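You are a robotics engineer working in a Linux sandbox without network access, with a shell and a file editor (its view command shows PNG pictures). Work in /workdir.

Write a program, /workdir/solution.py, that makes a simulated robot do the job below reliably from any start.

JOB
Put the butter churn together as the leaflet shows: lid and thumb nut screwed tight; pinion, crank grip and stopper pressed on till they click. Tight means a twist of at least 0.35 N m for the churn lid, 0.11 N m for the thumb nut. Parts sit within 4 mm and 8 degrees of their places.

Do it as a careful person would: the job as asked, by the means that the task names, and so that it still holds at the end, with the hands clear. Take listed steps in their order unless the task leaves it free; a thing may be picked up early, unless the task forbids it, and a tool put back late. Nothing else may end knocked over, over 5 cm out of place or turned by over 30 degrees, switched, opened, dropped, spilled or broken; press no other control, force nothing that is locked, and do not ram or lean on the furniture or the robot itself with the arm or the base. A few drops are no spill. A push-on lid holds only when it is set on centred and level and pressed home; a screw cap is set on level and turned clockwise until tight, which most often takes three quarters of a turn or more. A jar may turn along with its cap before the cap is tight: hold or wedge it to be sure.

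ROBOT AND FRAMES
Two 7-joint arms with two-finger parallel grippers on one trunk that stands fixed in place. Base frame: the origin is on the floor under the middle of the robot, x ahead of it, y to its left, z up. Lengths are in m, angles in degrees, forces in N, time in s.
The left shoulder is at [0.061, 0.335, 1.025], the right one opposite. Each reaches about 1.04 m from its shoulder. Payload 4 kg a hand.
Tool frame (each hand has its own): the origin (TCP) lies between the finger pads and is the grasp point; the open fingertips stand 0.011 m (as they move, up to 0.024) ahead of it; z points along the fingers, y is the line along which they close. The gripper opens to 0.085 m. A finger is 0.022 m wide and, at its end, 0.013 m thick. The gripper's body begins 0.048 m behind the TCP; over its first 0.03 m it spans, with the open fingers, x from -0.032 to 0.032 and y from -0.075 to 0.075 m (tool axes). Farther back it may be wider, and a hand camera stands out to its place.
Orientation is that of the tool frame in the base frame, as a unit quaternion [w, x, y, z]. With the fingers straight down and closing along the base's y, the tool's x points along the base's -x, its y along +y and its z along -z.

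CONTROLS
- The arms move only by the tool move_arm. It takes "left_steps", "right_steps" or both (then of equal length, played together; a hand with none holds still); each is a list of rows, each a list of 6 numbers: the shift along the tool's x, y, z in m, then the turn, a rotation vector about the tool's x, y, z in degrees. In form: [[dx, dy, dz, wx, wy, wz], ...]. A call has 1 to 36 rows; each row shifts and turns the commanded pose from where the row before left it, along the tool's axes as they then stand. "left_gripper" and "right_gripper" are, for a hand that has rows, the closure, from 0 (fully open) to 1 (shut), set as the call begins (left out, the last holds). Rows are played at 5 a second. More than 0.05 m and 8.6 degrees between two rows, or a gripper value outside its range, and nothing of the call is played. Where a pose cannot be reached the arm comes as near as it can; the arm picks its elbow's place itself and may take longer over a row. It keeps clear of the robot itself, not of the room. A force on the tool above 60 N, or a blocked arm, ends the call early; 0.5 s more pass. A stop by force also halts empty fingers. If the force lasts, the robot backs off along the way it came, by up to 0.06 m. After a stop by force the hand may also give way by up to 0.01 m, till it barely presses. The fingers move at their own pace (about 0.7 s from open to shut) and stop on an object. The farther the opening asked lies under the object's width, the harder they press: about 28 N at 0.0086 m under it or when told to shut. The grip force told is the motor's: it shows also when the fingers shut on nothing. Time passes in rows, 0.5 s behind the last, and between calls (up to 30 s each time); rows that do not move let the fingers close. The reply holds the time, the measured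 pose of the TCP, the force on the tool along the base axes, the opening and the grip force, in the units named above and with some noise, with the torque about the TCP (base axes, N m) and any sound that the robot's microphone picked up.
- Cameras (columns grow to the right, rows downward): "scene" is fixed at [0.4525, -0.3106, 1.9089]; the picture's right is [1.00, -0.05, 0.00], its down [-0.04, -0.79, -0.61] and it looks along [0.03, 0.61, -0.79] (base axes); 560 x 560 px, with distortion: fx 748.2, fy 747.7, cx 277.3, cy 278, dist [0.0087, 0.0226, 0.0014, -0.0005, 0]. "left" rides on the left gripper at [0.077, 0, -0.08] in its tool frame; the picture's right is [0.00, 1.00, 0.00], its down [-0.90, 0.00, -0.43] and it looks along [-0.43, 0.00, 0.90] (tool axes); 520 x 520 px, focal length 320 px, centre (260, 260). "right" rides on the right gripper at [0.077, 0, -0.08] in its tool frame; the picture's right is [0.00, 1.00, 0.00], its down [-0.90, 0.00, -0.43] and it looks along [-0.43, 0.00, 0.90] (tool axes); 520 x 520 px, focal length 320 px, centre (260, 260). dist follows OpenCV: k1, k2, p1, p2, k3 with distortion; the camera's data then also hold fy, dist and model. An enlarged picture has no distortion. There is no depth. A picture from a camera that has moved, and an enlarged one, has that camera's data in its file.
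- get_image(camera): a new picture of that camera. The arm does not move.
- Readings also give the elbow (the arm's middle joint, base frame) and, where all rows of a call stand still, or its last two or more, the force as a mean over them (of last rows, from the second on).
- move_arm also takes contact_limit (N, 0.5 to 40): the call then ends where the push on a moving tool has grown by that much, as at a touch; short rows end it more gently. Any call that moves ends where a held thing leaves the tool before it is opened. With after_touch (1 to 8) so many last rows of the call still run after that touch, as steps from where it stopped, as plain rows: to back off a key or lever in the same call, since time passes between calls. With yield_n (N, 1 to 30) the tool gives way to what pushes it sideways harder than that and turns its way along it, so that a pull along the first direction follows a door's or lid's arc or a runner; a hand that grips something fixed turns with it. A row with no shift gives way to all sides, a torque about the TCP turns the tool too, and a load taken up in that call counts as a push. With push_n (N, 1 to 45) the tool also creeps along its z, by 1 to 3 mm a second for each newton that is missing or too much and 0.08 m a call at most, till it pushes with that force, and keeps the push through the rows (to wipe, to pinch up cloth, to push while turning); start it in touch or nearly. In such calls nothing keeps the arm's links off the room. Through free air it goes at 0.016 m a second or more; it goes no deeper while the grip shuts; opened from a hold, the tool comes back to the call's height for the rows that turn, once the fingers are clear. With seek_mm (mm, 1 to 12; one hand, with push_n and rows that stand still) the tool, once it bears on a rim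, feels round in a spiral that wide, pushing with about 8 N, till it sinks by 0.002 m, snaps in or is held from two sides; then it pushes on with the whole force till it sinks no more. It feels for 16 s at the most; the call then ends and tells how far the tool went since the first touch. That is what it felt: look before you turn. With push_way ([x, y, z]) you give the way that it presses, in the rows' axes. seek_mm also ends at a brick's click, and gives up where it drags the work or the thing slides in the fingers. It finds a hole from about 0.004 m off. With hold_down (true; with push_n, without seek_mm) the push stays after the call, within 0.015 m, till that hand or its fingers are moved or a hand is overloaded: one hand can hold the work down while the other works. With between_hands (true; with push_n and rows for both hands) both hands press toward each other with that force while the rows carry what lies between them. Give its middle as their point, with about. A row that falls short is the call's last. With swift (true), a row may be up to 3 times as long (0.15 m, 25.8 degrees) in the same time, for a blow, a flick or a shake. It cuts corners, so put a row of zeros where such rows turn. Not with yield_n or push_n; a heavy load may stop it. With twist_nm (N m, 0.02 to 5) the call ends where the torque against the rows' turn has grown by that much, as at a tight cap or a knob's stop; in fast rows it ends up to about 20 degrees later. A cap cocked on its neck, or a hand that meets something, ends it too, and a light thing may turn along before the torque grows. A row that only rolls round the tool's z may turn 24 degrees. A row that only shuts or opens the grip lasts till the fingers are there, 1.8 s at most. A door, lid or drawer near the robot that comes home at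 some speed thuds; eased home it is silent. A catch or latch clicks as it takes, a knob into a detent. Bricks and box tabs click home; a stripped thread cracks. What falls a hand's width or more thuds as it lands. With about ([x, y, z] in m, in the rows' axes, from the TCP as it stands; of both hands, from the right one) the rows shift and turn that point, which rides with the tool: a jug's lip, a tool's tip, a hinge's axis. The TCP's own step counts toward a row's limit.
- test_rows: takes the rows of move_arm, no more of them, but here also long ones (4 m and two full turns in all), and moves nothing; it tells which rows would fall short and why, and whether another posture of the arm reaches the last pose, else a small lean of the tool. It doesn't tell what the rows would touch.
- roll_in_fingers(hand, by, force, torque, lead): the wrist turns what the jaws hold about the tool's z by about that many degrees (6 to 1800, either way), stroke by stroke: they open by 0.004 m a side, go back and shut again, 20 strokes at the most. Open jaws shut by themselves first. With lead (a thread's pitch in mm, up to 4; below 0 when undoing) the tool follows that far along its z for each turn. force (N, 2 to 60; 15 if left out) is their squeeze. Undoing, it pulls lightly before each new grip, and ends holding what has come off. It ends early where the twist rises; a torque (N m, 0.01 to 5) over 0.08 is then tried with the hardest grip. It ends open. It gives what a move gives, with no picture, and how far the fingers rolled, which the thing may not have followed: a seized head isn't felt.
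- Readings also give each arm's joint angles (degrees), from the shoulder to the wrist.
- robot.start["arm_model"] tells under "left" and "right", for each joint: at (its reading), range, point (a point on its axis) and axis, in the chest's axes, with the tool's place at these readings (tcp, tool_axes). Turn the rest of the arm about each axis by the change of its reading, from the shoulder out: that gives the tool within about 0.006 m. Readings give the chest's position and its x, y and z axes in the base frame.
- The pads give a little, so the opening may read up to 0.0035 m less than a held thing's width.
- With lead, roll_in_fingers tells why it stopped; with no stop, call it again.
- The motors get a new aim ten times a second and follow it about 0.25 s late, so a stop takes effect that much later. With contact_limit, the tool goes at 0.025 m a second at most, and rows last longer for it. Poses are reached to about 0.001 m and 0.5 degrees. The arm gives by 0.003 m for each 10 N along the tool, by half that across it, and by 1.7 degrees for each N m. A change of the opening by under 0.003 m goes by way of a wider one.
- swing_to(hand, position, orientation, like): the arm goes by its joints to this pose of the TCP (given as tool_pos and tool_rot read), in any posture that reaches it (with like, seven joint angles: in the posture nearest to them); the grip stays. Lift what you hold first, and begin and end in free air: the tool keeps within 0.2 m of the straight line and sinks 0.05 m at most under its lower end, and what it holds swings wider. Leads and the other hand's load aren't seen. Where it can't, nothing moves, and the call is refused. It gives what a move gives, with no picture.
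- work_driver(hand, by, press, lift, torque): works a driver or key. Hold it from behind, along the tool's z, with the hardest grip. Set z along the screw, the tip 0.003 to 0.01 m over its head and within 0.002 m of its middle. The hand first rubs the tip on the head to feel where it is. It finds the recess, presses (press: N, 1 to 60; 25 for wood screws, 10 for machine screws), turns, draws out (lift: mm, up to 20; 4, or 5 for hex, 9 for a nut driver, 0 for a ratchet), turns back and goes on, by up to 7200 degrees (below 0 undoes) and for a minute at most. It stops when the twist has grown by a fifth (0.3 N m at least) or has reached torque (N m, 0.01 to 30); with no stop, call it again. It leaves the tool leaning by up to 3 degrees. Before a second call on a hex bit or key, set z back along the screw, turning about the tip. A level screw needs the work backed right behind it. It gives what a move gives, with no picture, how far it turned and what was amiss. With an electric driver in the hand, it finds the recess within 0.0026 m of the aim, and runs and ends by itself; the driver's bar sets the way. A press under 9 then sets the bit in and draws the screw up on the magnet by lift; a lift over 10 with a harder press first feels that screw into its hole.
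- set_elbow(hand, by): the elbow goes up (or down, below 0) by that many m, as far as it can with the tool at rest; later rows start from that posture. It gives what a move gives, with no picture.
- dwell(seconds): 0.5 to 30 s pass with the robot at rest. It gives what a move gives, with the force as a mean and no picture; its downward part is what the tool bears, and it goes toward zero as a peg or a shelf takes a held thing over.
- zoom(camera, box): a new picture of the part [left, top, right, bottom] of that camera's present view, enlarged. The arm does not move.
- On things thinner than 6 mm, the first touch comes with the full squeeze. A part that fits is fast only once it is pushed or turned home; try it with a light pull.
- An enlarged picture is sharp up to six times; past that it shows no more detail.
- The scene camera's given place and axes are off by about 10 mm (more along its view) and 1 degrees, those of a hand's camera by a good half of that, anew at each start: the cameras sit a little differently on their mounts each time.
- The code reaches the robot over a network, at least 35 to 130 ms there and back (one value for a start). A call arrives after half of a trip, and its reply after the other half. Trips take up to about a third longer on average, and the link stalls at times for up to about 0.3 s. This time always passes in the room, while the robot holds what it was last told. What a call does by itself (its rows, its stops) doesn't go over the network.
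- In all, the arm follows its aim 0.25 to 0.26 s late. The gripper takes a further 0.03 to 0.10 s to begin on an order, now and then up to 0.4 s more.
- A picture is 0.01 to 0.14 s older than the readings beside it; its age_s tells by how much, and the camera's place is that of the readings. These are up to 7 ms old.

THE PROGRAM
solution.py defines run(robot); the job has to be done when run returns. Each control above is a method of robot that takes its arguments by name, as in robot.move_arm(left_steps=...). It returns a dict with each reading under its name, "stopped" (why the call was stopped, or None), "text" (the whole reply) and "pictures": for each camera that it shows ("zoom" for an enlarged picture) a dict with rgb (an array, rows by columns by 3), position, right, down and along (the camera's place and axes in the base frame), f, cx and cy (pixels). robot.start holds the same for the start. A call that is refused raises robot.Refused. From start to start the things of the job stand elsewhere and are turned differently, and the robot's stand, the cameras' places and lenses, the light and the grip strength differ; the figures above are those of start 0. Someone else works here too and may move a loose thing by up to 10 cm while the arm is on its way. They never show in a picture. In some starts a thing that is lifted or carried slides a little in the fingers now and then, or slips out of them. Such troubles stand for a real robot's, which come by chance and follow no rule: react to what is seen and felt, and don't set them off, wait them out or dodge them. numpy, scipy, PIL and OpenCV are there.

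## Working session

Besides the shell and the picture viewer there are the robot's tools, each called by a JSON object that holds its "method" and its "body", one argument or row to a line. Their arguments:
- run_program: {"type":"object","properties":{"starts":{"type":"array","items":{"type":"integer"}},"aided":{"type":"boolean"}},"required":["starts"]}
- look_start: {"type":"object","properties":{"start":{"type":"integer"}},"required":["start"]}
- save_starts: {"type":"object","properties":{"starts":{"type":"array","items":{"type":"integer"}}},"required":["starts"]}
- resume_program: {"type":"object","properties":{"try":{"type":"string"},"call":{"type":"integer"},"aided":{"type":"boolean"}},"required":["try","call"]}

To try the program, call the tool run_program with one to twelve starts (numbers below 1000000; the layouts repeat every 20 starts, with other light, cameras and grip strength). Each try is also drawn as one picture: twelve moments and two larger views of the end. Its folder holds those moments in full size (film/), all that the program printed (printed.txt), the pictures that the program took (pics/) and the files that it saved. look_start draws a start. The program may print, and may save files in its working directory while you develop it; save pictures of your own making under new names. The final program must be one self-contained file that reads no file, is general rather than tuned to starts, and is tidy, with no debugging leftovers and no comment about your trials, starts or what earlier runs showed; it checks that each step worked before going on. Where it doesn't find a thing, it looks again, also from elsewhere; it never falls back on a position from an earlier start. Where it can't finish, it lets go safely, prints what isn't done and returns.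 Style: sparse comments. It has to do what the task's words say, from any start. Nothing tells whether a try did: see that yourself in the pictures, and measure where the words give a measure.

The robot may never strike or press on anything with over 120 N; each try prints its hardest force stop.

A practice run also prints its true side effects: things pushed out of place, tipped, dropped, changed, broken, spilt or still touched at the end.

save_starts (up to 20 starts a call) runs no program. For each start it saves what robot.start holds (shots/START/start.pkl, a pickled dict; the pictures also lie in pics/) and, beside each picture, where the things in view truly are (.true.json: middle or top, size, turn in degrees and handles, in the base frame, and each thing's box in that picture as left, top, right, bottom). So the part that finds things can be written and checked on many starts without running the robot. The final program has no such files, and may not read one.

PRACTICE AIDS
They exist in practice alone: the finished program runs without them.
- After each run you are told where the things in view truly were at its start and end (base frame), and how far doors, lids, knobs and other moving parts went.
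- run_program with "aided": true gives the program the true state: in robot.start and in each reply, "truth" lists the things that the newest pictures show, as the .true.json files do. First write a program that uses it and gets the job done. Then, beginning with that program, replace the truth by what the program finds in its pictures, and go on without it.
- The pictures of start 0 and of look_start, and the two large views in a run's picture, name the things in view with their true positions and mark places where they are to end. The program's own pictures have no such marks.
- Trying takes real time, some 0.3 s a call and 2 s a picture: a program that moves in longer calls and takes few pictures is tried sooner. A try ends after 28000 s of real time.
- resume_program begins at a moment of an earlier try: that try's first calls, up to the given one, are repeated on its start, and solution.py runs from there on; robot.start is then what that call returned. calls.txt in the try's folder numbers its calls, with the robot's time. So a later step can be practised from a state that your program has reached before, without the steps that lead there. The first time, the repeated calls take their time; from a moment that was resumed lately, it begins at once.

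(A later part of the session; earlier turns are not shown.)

```bash
cd /workdir && ls dev && wc -l dev/*.py | tail -50 && cat dev/mk.py
```

```text
a_geom.py
b2_parts.py
b_shapes.py
c2_search.py
c_vision.py
d_hand.py
e1.py
e10.py
e11.py
e2.py
e3.py
e4.py
e5.py
e6.py
e7.py
e8.py
e9.py
f_job.py
f_job_old.py
geo.py
lg.sh
lib0.py
mk.py
off.py
ortho.py
ov.py
t1.py
t10.py
t11.py
t12.py
t13.py
t2.py
t3.py
t4.py
t5.py
t6.py
t7.py
t8.py
t9.py
z_dev.py
    80 dev/a_geom.py
    52 dev/b2_parts.py
   131 dev/b_shapes.py
   100 dev/c2_search.py
   173 dev/c_vision.py
   228 dev/d_hand.py
    17 dev/e1.py
    30 dev/e10.py
    36 dev/e11.py
    33 dev/e2.py
    32 dev/e3.py
    11 dev/e4.py
    21 dev/e5.py
    11 dev/e6.py
    14 dev/e7.py
    12 dev/e8.py
    10 dev/e9.py
   420 dev/f_job.py
   305 dev/f_job_old.py
    29 dev/geo.py
    59 dev/lib0.py
    10 dev/mk.py
    49 dev/off.py
    18 dev/ortho.py
    23 dev/ov.py
    14 dev/t1.py
    15 dev/t10.py
     9 dev/t11.py
    12 dev/t12.py
     9 dev/t13.py
    29 dev/t2.py
    37 dev/t3.py
     6 dev/t4.py
    29 dev/t5.py
    30 dev/t6.py
     9 dev/t7.py
    21 dev/t8.py
    20 dev/t9.py
    78 dev/z_dev.py
  2222 total
#!/usr/bin/env python3
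# mk.py main.py [state.json]  -> solution.py ; mk.py final
import sys,os
os.chdir('/workdir/dev')
src=''.join(open(f).read() for f in ['a_geom.py','b_shapes.py','b2_parts.py','c_vision.py','c2_search.py','d_hand.py','f_job.py'] if os.path.exists(f))
if sys.argv[1]!='final':
    src+=open('z_dev.py').read()
    if len(sys.argv)>2: src+='STATE=json.loads(%r)\n'%open(os.path.join('/workdir',sys.argv[2])).read(); import json; print('call',json.load(open(os.path.join('/workdir',sys.argv[2])))['n'])
    src+=open(sys.argv[1]).read()
open('/workdir/solution.py','w').write(src.rstrip()+'\n'); compile(src,'s','exec')
```

```bash
cd /workdir && cat dev/a_geom.py dev/b_shapes.py dev/b2_parts.py
```

```text
"""Puts the butter churn together with the left hand, in the leaflet's order."""
import cv2
import numpy as np
from scipy.optimize import least_squares
from scipy.spatial import cKDTree
from scipy.spatial.transform import Rotation

MM = 0.001
UP = np.array([0.0, 0.0, 1.0])


# ---------------------------------------------------------------- geometry

def turn(axis, degrees):
    return Rotation.from_rotvec(np.asarray(axis, float) * degrees, degrees=True).as_matrix()


def spin(degrees):
    return turn(UP, degrees)


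def wrap(angle, period=360.0):
    return (angle + period / 2) % period - period / 2


def unit(v):
    return v / np.linalg.norm(v, axis=-1, keepdims=True)


def bearing(v):
    return float(np.degrees(np.arctan2(v[1], v[0])))


def angle_between(a, b):
    return float(np.degrees(np.arccos(np.clip(unit(a) @ unit(b), -1, 1))))


class Pose:
    def __init__(self, p=(0, 0, 0), R=None):
        self.p = np.array(p, float)
        self.R = np.eye(3) if R is None else np.array(R, float)

    def __matmul__(self, other):
        return Pose(self.p + self.R @ other.p, self.R @ other.R)

    def __call__(self, points):
        return np.asarray(points) @ self.R.T + self.p

    def inv(self):
        return Pose(-self.R.T @ self.p, self.R.T)

    def shifted(self, d):
        return Pose(self.p + d, self.R)

    def raised(self, dz):
        return self.shifted(UP * dz)

    def at_height(self, z):
        return self.raised(z - self.p[2])

    def turned(self, R, pivot):
        return Pose(pivot + R @ (self.p - pivot), R @ self.R)

    @property
    def axis(self):
        return self.R[:, 2]

    @property
    def yaw(self):
        return bearing(self.R[:, 0])

    @property
    def tilt(self):
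        return angle_between(self.axis, UP)


def small_move(v):
    return Pose(v[:3], Rotation.from_rotvec(v[3:]).as_matrix())


# ------------------------------------------------------------------ shapes

def line_samples(a, b, gap):
    n = max(1, int(np.linalg.norm(b - a) / gap + 0.5))
    s = (np.arange(n)[:, None] + 0.5) / n
    return a + s * (b - a), np.tile(unit(b - a), (n, 1))


class Lathe:
    """A turned solid. Outline and bore are (radius, height) lists in mm, from the bottom up."""

    def __init__(self, outline, bore=(), at=(0, 0, 0), R=None, clear=False, smooth=False):
        self.outline = np.array(outline, float) * MM
        self.bore = np.array(bore, float).reshape(-1, 2) * MM
        self.pose = Pose(np.array(at) * MM, R)
        self.clear, self.smooth = clear, smooth

    def contains(self, P):
        r, z = np.hypot(P[..., 0], P[..., 1]), P[..., 2]
        hit = r < np.interp(z, self.outline[:, 1], self.outline[:, 0], 0, 0)
        if len(self.bore):
            hit &= r >= np.interp(z, self.bore[:, 1], self.bore[:, 0], 0, 0)
        return hit

    def rings(self, gap, profile):
        for r, z in profile:
            a = np.linspace(0, 2 * np.pi, max(10, int(2 * np.pi * r / gap)), endpoint=False)
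            c, s = np.cos(a), np.sin(a)
            yield np.column_stack([r * c, r * s, z + 0 * a]), np.column_stack([-s, c, 0 * a])

    def skin(self, gap):
        return np.vstack([p for p, _ in self.rings(gap, self.outline)])

    def edges(self, eye, gap):
        if not self.smooth:
            yield from self.rings(gap, np.vstack([self.outline, self.bore]))
        away = max(np.hypot(eye[0], eye[1]), 1e-6)
        for (r0, z0), (r1, z1) in zip(self.outline, self.outline[1:]):
            if z1 - z0 < 1e-4:
                continue
            cos = (r0 + (r1 - r0) / (z1 - z0) * (eye[2] - z0)) / away
            for side in (-1, 1) if abs(cos) < 1 else ():
                a = np.arctan2(eye[1], eye[0]) + side * np.arccos(cos)
                d = np.array([np.cos(a), np.sin(a), 0])
                yield line_samples(r0 * d + z0 * UP, r1 * d + z1 * UP, gap)


class Prism:
    """A star-shaped polygon in mm, drawn up between two heights."""

    def __init__(self, corners, z0, z1, at=(0, 0, 0), R=None, bore=0, upright_edges=True):
        self.corners = np.column_stack([np.array(corners, float) * MM, np.zeros(len(corners))])
        self.z, self.bore = (z0 * MM, z1 * MM), bore * MM
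        self.pose = Pose(np.array(at) * MM, R)
        self.clear, self.upright_edges = False, upright_edges
        rim = np.vstack([np.linspace(a, b, 30, endpoint=False) for a, b in self.sides()])
        angles = np.arctan2(rim[:, 1], rim[:, 0])
        self.radius = np.interp(np.linspace(-np.pi, np.pi, 1441), angles,
                                np.hypot(rim[:, 0], rim[:, 1]), period=2 * np.pi)

    def sides(self):
        return zip(self.corners, np.roll(self.corners, -1, axis=0))

    def contains(self, P):
        hit = (P[..., 2] > self.z[0]) & (P[..., 2] < self.z[1])
        x, y = P[hit][:, 0], P[hit][:, 1]
        r = np.hypot(x, y)
        hit[hit] = (r < self.radius[(np.arctan2(y, x) * 720 / np.pi + 720.5).astype(int)]) & (r >= self.bore)
        return hit

    def skin(self, gap):
        return np.vstack([self.corners + z * UP for z in self.z])

    def edges(self, eye, gap):
        for a, b in self.sides():
            for z in self.z:
                yield line_samples(a + z * UP, b + z * UP, gap)
            if self.upright_edges:
                yield line_samples(a + self.z[0] * UP, a + self.z[1] * UP, 2 * gap)


def box(length, width, z0, z1, at=(0, 0, 0), R=None):
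    x, y = length / 2, width / 2
    return Prism([(x, y), (-x, y), (-x, -y), (x, -y)], z0, z1, at, R)


def glass_tube(radius, *path):
    """Straight pieces between (x, z) points."""
    return [Lathe([(radius, 0), (radius, np.hypot(x1 - x0, z1 - z0))], at=(x0, 0, z0), clear=True, smooth=True,
                  R=turn((0, 1, 0), bearing((z1 - z0, x1 - x0)))) for (x0, z0), (x1, z1) in zip(path, path[1:])]


def cog(count, root, tip, foot, crest, z0, z1, bore=0):
    """A toothed disc; foot and crest are a tooth's widths as shares of the pitch."""
    tooth = ((-foot, root), (-crest, tip), (crest, tip), (foot, root))
    polar = [(2 * np.pi * (k + share / 2) / count, r) for k in range(count) for share, r in tooth]
    return [Prism([(r * np.cos(a), r * np.sin(a)) for a, r in polar], z0, z1, bore=bore, upright_edges=False),
            Lathe([(tip - 0.1, z0), (tip - 0.1, z1)], clear=True, smooth=True)]


class Shape:
    """Solids that make up one thing; it looks the same after a turn by `period` degrees (0: round)."""

    def __init__(self, solids, period=0):
        self.solids, self.period = solids, period
        self.skins = [s.pose(s.skin(3 * MM)) for s in solids]
        self.skin = np.vstack(self.skins)
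        self.middle = (self.skin.min(0) + self.skin.max(0)) / 2
        self.reach = np.linalg.norm(self.skin - self.middle, axis=1).max()
        self.height = self.skin[:, 2].max()

    def contains(self, P):
        hit = np.zeros(P.shape[:-1], bool)
        near = np.einsum("...i,...i", P - self.middle, P - self.middle) < self.reach ** 2
        Q = P[near]
        hit[near] = np.any([s.contains(s.pose.inv()(Q)) for s in self.solids if not s.clear], axis=0)
        return hit

    def hides(self, P, eye, start=0.7 * MM):
        length = min(np.linalg.norm(P - self.middle, axis=1).max() + self.reach, 0.25)
        steps = start + length * np.linspace(0, 1, 60) ** 1.7
        return self.contains(P[:, None] + unit(eye - P)[:, None] * steps[:, None]).any(axis=1)

    def edges(self, eye, gap):
        """Points and directions of the edges that show from `eye`, in the shape's own frame."""
        found = [(s.pose(p), t @ s.pose.R.T) for s in self.solids for p, t in s.edges(s.pose.inv()(eye), gap)]
        P, T = (np.vstack(part) for part in zip(*found))
        shown = ~self.hides(P + unit(eye - P) * 0.3 * MM + 0.1 * MM * unit(P - self.middle), eye)
        return P[shown], T[shown]


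class Part:
    """`width` lies between the pads, the fingertips reach down to `tips` at `along` its x (all mm)."""

    def __init__(self, shape, width, tips, along=0):
        self.shape, self.width = shape, width * MM
        self.hold = np.array([along, 0, tips]) * MM


SHAFT = Lathe([(2.6, 0), (3.9, 1.5), (3.9, 160.7), (2.7, 162)])
PARTS = {
    "dasher": Part(Shape([SHAFT] + [box(62, 5.8, z, z + 24, R=spin(a)) for z, a in
                                    ((26, 0), (26, 90), (58, 45), (58, 135))], 90), 8, 130),
    "lid": Part(Shape([
        Lathe([(50.1, 0), (50.1, 17.6), (15, 17.6), (15, 32.7)],
              [(47, 0), (46, 14), (8.1, 14), (8.1, 31.3), (9.4, 32.7)]),
        Lathe([(12, 17.6), (12, 28.7)], [(7.4, 17.6), (7.4, 27.3), (8.7, 28.7)], at=(-33, 0, 0)),
        Lathe([(10.9, 17.6), (10.9, 41.5), (4, 41.5), (4, 84), (3, 85)], at=(36.5, 0, 0)),
        box(20, 21, 17.6, 32, at=(25, 0, 0))], 360), 30, 20.5),
    "bush": Part(Shape([Lathe([(7.1, 0), (8.6, 1.5), (8.6, 12), (13.4, 12), (13.4, 20)],
                              [(5.8, 0), (4.3, 1.5), (4.3, 20)])]), 26.8, 13),
    "pinion": Part(Shape([Lathe([(9.35, 0), (9.35, 18.1), (8, 20)], [(5.7, 0), (4.1, 1.6), (4.1, 12)]),
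                          *cog(10, 9.35, 11.1, 0.7, 0.24, 0, 8.1, bore=6)], 36), 18.7, 9.5),
    "gear": Part(Shape([Lathe([(11, 8), (11, 25)], [(4.3, 8), (4.3, 25)]),
                        *cog(26, 24.7, 26.9, 0.79, 0.24, 0, 8, bore=4.3)], 360 / 26), 22, 11),
    "crank": Part(Shape([Lathe([(11, 0), (11, 12)], [(5.3, 0), (4.2, 1), (4.2, 12)]),
                         Lathe([(10.9, 0), (10.9, 12), (4, 12), (4, 30.4), (2.4, 32)], at=(60, 0, 0)),
                         box(44, 13.4, 0.4, 11.4, at=(30, 0, 0))], 360), 14, 2, along=25),
    "nut": Part(Shape([Lathe([(8.9, 0), (8.9, 8.9)], [(5.5, 0), (4, 1.5), (4, 8.9)]),
                       *cog(12, 12.85, 13.8, 0.98, 0.22, 8.9, 22)], 30), 27.7, 10),
    "grip": Part(Shape([Lathe([(9.5, 0), (9.5, 21.7), (13, 29.1), (13, 38.5), (7.9, 44)],
                              [(5.5, 0), (4.1, 1.5), (4.1, 20)])]), 26, 24),
    "stopper": Part(Shape([Lathe([(5.9, 0), (7.3, 1.5), (7.3, 10), (10.45, 10), (10.45, 26), (8.8, 28)])]), 21, 12),
}
SHAPES = {name: part.shape for name, part in PARTS.items()}
SHAPES["block"] = Shape([Lathe([(27.9, 0), (27.9, 7.6), (15.9, 7.6), (15.9, 28)], [(4.5, 8), (4.5, 28)])])
SHAPES["jar"] = Shape([
    Lathe([(12.8, 5), (12.8, 30.4)], [(4.2, 5), (4.2, 26.1), (8.1, 30.4)]),
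    Lathe([(55.4, 72.4)], clear=True),
    Lathe([(44.8, 125)], [(40.8, 125)], clear=True),
    Lathe([(55.5, 3), (55.5, 92)], clear=True, smooth=True),
    *glass_tube(7.2, (-60, 27), (-91, 27), (-100, 38), (-100, 74), (-91, 85), (-60, 85))], 360)

ORDER = ("dasher", "lid", "bush", "pinion", "gear", "crank", "nut", "grip", "stopper")
PRESSED = ("pinion", "grip", "stopper")
DASHER_FOOT, BLOCK_FOOT, LID_LOOSE, LID_TIGHT = 6.5 * MM, 8 * MM, 118.5 * MM, 113 * MM
NUT_PITCH, NUT_TRAVEL = 1.25, 6.5 * MM
# What each part goes on, where it comes to rest in that thing's frame and how far it slides on (mm).
SEATS = {"bush": ("lid", (0, 0, 20.7), 35), "pinion": ("lid", (0, 0, 41), 15), "gear": ("lid", (36.5, 0, 41), 44),
         "crank": ("lid", (36.5, 0, 66), 19), "nut": ("lid", (36.5, 0, 85), 0), "grip": ("crank", (60, 0, 12), 20),
         "stopper": ("lid", (-33, 0, 18.7), 10)}
```

```bash
cd /workdir && cat dev/c_vision.py dev/c2_search.py
```

```text
# ------------------------------------------------------------------ vision

class View:
    """A picture with its camera's pose, corrected by the mounting error `mount`."""

    def __init__(self, picture, mount=None):
        self.told = Pose(picture["position"], Rotation.from_matrix(
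            np.column_stack([picture[k] for k in ("right", "down", "along")])).as_matrix())
        self.pose = self.told @ (mount or Pose())
        self.f, self.centre = picture["f"], np.array([picture["cx"], picture["cy"]]) - 0.5
        self.rgb = np.asarray(picture["rgb"], np.float32)
        self.size = np.array(self.rgb.shape[1::-1])
        self.tone = np.log(cv2.GaussianBlur(self.rgb, (0, 0), 0.9) + 25)
        self.dx, self.dy = (cv2.Sobel(self.tone, cv2.CV_32F, *d) / 8 for d in ((1, 0), (0, 1)))
        self.slope = np.hypot(self.dx, self.dy).max(axis=2)
        self.screens, self.shade, self.fields = [], [], {}

    def project(self, X):
        C = (np.asarray(X) - self.pose.p) @ self.pose.R
        return self.centre + self.f * C[..., :2] / np.maximum(C[..., 2:], 1e-3)

    def rays(self, U):
        U = (np.asarray(U, float) - self.centre) / self.f
        return np.concatenate([U, np.ones_like(U[..., :1])], axis=-1) @ self.pose.R.T

    def on_plane(self, U, z):
        d = self.rays(U)
        return self.pose.p + d * (z - self.pose.p[2]) / d[..., 2:]

    def scale(self, X):
        return self.f / ((X - self.pose.p) @ self.pose.axis)

    def sample(self, image, U):
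        flat = np.asarray(U, np.float32).reshape(-1, U.shape[-2], 2)
        out = cv2.remap(image, flat, None, cv2.INTER_LINEAR, borderMode=cv2.BORDER_REPLICATE)
        return out.reshape(U.shape[:-1] + image.shape[2:])

    def silhouette(self, things):
        mask = np.zeros(self.slope.shape, np.uint8)
        for shape, pose in things:
            for skin in shape.skins:
                X = pose(skin)
                X = X[(X - self.pose.p) @ self.pose.axis > 0.004]
                if len(X):
                    cv2.fillConvexPoly(mask, cv2.convexHull(self.project(X).round().astype(np.int32)), 1)
        return mask

    def screen(self, things):
        """Note what may hide other things: first the fingers."""
        self.screens = things
        self.shade = [self.silhouette([thing]) > 0 for thing in things]

    def sees(self, X, margin=3):
        U = self.project(X)
        seen = ((U > margin) & (U < self.size - 1 - margin)).all(axis=1)
        u, v = np.clip(U, 0, self.size - 1).astype(int).T
        for (shape, pose), shade in zip(self.screens, self.shade):
            doubt, back = seen & shade[v, u], pose.inv()
            if doubt.any():
                seen[doubt] = ~shape.hides(back(X[doubt]), back(self.pose.p))
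        return seen

    def outline(self, shape, pose, gap):
        """The shape's edges as they should show: points in its frame, pixels and pixel normals."""
        P, T = shape.edges(pose.inv()(self.pose.p), gap)
        X = pose(P)
        U = self.project(X)
        along = self.project(pose(P + 1e-4 * T)) - U
        keep = self.sees(X) & (np.linalg.norm(along, axis=1) > 2e-5 * self.scale(X))
        return P[keep], U[keep], unit(along[keep])[:, ::-1] * [1, -1]

    def contrast(self, U, N, span):
        """Edge strength along each normal, at whole pixels from -span to span."""
        steps = np.arange(-span - 1, span + 2)[:, None]
        line = U[:, None] + N[:, None] * steps
        side = N[:, None, ::-1] * [1.5, -1.5]
        tone = sum(self.sample(self.tone, line + k * side) for k in (-1, 0, 1)) / 3
        change = (tone[:, 2:] - tone[:, :-2]) / 2
        grey = change.mean(axis=2, keepdims=True)
        return np.sqrt(grey[..., 0] ** 2 + 2 * ((change - grey) ** 2).sum(axis=2))

    def edge_field(self, pitch):
        """Edge directions as doubled angles, their length the edge's weight, spread over `pitch` pixels."""
        pitch = max(1, round(pitch))
        if pitch not in self.fields:
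            dx, dy = (np.dstack([d.mean(axis=2), 1.4 * (d - d.mean(axis=2, keepdims=True))])
                      for d in (self.dx, self.dy))
            xx, yy, xy = (dx * dx).sum(axis=2), (dy * dy).sum(axis=2), (dx * dy).sum(axis=2)
            field = np.dstack([xx - yy, 2 * xy]) / (xx + yy + (1.5 * EDGE_CONTRAST) ** 2)[..., None]
            self.fields[pitch] = cv2.GaussianBlur(field.astype(np.float32), (0, 0), 0.5 * pitch)
        return self.fields[pitch]

    def match(self, U, N, width):
        """For each edge point the offset to the likeliest edge near it, and that edge's weight."""
        span = int(2.5 * width) + 2
        g = self.contrast(U, N, span)
        offsets = np.arange(1 - span, span)
        peak = (g[:, 1:-1] >= g[:, :-2]) & (g[:, 1:-1] > g[:, 2:])
        strength = g[:, 1:-1] ** 2 / (g[:, 1:-1] ** 2 + EDGE_CONTRAST ** 2) * peak
        best = np.argmax(strength * g[:, 1:-1] ** 0.3 * np.exp(-0.5 * (offsets / width) ** 2), axis=1)
        i = np.arange(len(U))
        a, b, c = g[i, best], g[i, best + 1], g[i, best + 2]
        return offsets[best] + np.clip(0.5 * (c - a) / (2 * b - a - c + 1e-9), -0.5, 0.5), strength[i, best]


EDGE_CONTRAST = 0.015


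class Fit:
    def __init__(self, pose, score, matches=()):
        self.pose, self.score, self.matches = pose, score, matches


def edge_gap(shape):
    return max(1.2 * MM, shape.reach / 25)


def refine(views, shape, pose, freedom, axes=None, widths=(1.5, 0.8, 0.4, 0.3), hinge=None):
    """Pull the shape's edges onto the pictures' edges.

    `freedom` is how far it may be off along and about `axes` (mm, degrees); widths are in mm.
    """
    sigma = np.concatenate([np.multiply(freedom[:3], MM), np.radians(freedom[3:])])
    axes = np.eye(3) if axes is None else axes
    total, score, matches = np.zeros(6), 0.0, []
    for width in widths:
        pivot = pose(shape.middle * UP if hinge is None else hinge)
        rows, gaps, weights, spreads, matches = [], [], [], [], []
        for view in views:
            P, U, N = view.outline(shape, pose, edge_gap(shape))
            if len(P) < 12:
                continue
            X = pose(P)
            spread = max(width * MM * view.scale(pivot), 1.2)
            offset, weight = view.match(U, N, spread)
            pull = np.column_stack([((view.project(X + 1e-5 * a) - U) * N).sum(axis=1) / 1e-5 for a in np.eye(3)])
            rows.append(np.hstack([pull @ axes, np.cross(X - pivot, pull) @ axes]) * sigma)
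            gaps.append(offset)
            weights.append(weight)
            spreads.append(np.full(len(P), spread))
            matches.append((view, P, U + N * offset[:, None], N, weight))
        if not rows:
            return Fit(pose, 0.0)
        J, gap, weight, spread = np.vstack(rows), *map(np.concatenate, (gaps, weights, spreads))
        step = np.zeros(6)
        for _ in range(6):
            w = weight / (1 + ((gap - J @ step) / (0.6 * spread)) ** 2) / (2 * spread) ** 2
            step = np.linalg.solve(J.T @ (J * w[:, None]) + np.eye(6), J.T @ (w * gap) - total)
        total += step
        move = step * sigma
        pose = pose.turned(Rotation.from_rotvec(axes @ move[3:]).as_matrix(), pivot).shifted(axes @ move[:3])
        score = float(np.mean(weight * np.exp(-0.5 * ((gap - J @ step) / (0.8 * spread)) ** 2)))
    return Fit(pose, score, matches)


def slide(view, shape, pose, reach, axes=None, blur=0.5 * MM):
    """Try the shape's outline at every shift within `reach` along the first two `axes`."""
    axes = np.eye(3) if axes is None else axes
    P, U, N = view.outline(shape, pose, 1.6 * max(edge_gap(shape), 1.5 * blur))
    if len(P) < 12:
        return Fit(pose, 0.0)
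    middle = pose(shape.middle)
    pitch = max(blur, 1 / view.scale(middle), reach / 25)
    ticks = np.arange(-int(reach / pitch), int(reach / pitch) + 1) * pitch
    shifts = np.dstack(np.meshgrid(ticks, ticks)).reshape(-1, 2) @ axes[:, :2].T
    x, y, z = np.float32(view.pose.inv()(pose(P)).T)[:, None] + np.float32(shifts @ view.pose.R).T[..., None]
    u, v = (w / z * np.float32(view.f) + np.float32(c) for w, c in zip((x, y), view.centre))
    field = cv2.remap(view.edge_field(pitch * view.scale(middle)), u, v, cv2.INTER_LINEAR)
    across = np.column_stack([N[:, 0] ** 2 - N[:, 1] ** 2, 2 * N[:, 0] * N[:, 1]])
    scores = field.reshape(len(shifts), -1) @ np.float32(across).ravel() / len(P)
    return Fit(pose.shifted(shifts[np.argmax(scores)]), float(scores.max()))


# ------------------------------------------------------------------ search

def disc(radius):
    return cv2.getStructuringElement(cv2.MORPH_ELLIPSE, (2 * int(radius) + 1,) * 2)


def tint(tone):
    """Red against green, yellow against blue, and brightness."""
    return tone @ np.array([[1, 0.5, 1 / 3], [-1, 0.5, 1 / 3], [0, -1, 1 / 3]], np.float32)


def bare_table(view, scale):
    """Mask of the large, plain, grey parts of a wide picture; `scale` is in pixels per m."""
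    hue = tint(view.tone)[..., :2]
    plain = (view.slope < max(0.016, 3 * np.median(view.slope))) & (view.silhouette(view.screens[:1]) == 0)
    plain &= np.linalg.norm(hue - np.median(hue[plain & (view.tone.mean(axis=2) > 4.5)], axis=0), axis=2) < 0.1
    plain = cv2.morphologyEx(plain.astype(np.uint8), cv2.MORPH_OPEN, disc(0.005 * scale))
    _, labels, stats, _ = cv2.connectedComponentsWithStats(plain, connectivity=4)
    return (labels > 0) & (stats[labels, cv2.CC_STAT_AREA] > 0.008 * scale ** 2)


def blobs(view, table, known):
    """Places and radii of whatever stands on the bare table and is not among the `known`, largest first."""
    scale = view.f / (view.pose.p[2] - table)
    bare = bare_table(view, scale)
    taken = cv2.dilate(view.silhouette(known + view.screens[:1]), disc(0.004 * scale)) > 0
    depth = cv2.GaussianBlur(cv2.distanceTransform((~bare & ~taken).astype(np.uint8), cv2.DIST_L2, 5), (0, 0), 1)
    peaks = np.argwhere((depth == cv2.dilate(depth, disc(0.008 * scale))) & (depth > 3))[:, ::-1]
    ring = np.array([spin(a)[:2, 0] for a in range(0, 360, 10)])
    found = []
    for u in sorted(peaks, key=lambda u: -depth[u[1], u[0]]):
        pixels = depth[u[1], u[0]]
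        radius = pixels / view.scale(view.on_plane(u, table))
        point = view.on_plane(u, table + 0.55 * radius)
        about = view.sample(np.dstack([bare, taken]).astype(np.float32), u + ring * (1.5 * pixels + 5)).mean(axis=0)
        sharp = view.sample(view.slope, u + ring[:, None] * np.arange(pixels + 1)[:, None]).max(axis=1)
        if (0.007 < radius < 0.09 and 0.2 < np.linalg.norm(point - SHOULDER) < 1.0
                and about @ [1, 0.5] > 0.3 and np.percentile(sharp, 75) > 0.035
                and all(np.linalg.norm(point - other) > 1.2 * size for other, size in found)):
            found.append((point, radius))
    return found


def rests(name):
    """The ways in which a thing may lie, other than upright."""
    tilts = {"bush": (65, 90, 180), "gear": (130, 180), "grip": (84, 180), "dasher": (), "crank": (), "lid": (),
             "jar": ()}.get(name, (90, 180))
    more = {"dasher": [turn((0, 1, 0), 102), turn((0, 1, 0), 78) @ spin(45)],
            "crank": [turn((1, 0, 0), 90), turn((1, 0, 0), -90)]}.get(name, [])
    return [turn((0, 1, 0), tilt) for tilt in tilts] + more


def resting(name, R, point, table):
    """The thing with its middle over `point`, turned by R and standing on the table or in its block."""
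    shape, lift = SHAPES[name], BLOCK_FOOT if name == "dasher" and R[2, 2] > 0.99 else 0
    middle = R @ shape.middle * (name != "jar")
    return Pose((*(point - middle)[:2], table + lift - (shape.skin @ R[2]).min()), R)


def identify(view, name, point, table, fallen):
    """The best fit of a thing that rests near `point`."""
    shape = SHAPES[name]
    blur = max(MM, shape.reach / 30)
    step = np.degrees(3 * blur / shape.reach)
    starts = []
    for R in [np.eye(3)] + (rests(name) if fallen else []):
        period = shape.period if abs(R[2, 2]) > 0.99 else 360
        for yaw in np.linspace(0, period, max(int(period / step), 4 if period else 1), endpoint=False):
            starts.append(slide(view, shape, resting(name, spin(yaw) @ R, point, table),
                                0.004 + 0.6 * shape.reach, blur=blur))
    starts.sort(key=lambda start: -start.score)
    widths = np.array([2, 1.2, 0.8, 0.5, 0.35]) * np.linspace(blur / MM, 1, 5)
    return best(refine([view], shape, start.pose, (4, 4, 2, 1, 1, 8), widths=widths) for start in starts[:4])


def colour_of(view, name, pose):
    """The thing's tint against what lies round it."""
    inside = view.silhouette([(SHAPES[name], pose)])
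    around = cv2.dilate(inside, disc(0.015 * view.scale(pose.p))) > inside
    return np.median(tint(view.tone[inside > 0]), axis=0) - np.median(tint(view.tone[around]), axis=0)


def explained(view, shape, pose):
    """The share of the picture's edges on and next to the thing that its shape accounts for."""
    scale = view.scale(pose(shape.middle))
    near = cv2.dilate(view.silhouette([(shape, pose)]), disc(0.004 * scale))
    v, u = np.nonzero(near & cv2.Canny(np.int16(1e4 * view.dx), np.int16(1e4 * view.dy), 150, 250, L2gradient=True))
    U = view.outline(shape, pose, 1 / scale)[1]
    if len(U) == 0 or len(u) == 0:
        return 0.0
    off = cKDTree(U).query(np.column_stack([u, v]))[0] / (0.8 + 0.2 * MM * scale)
    return float(np.average(np.exp(-0.5 * off ** 2), weights=np.minimum(view.slope[v, u], 0.1)))


def in_sight(view, shape, pose):
    """The share of the thing's edges that nothing else hides."""
    P, _ = shape.edges(pose.inv()(view.pose.p), 2 * edge_gap(shape))
    return float(view.sees(pose(P)).mean())
```

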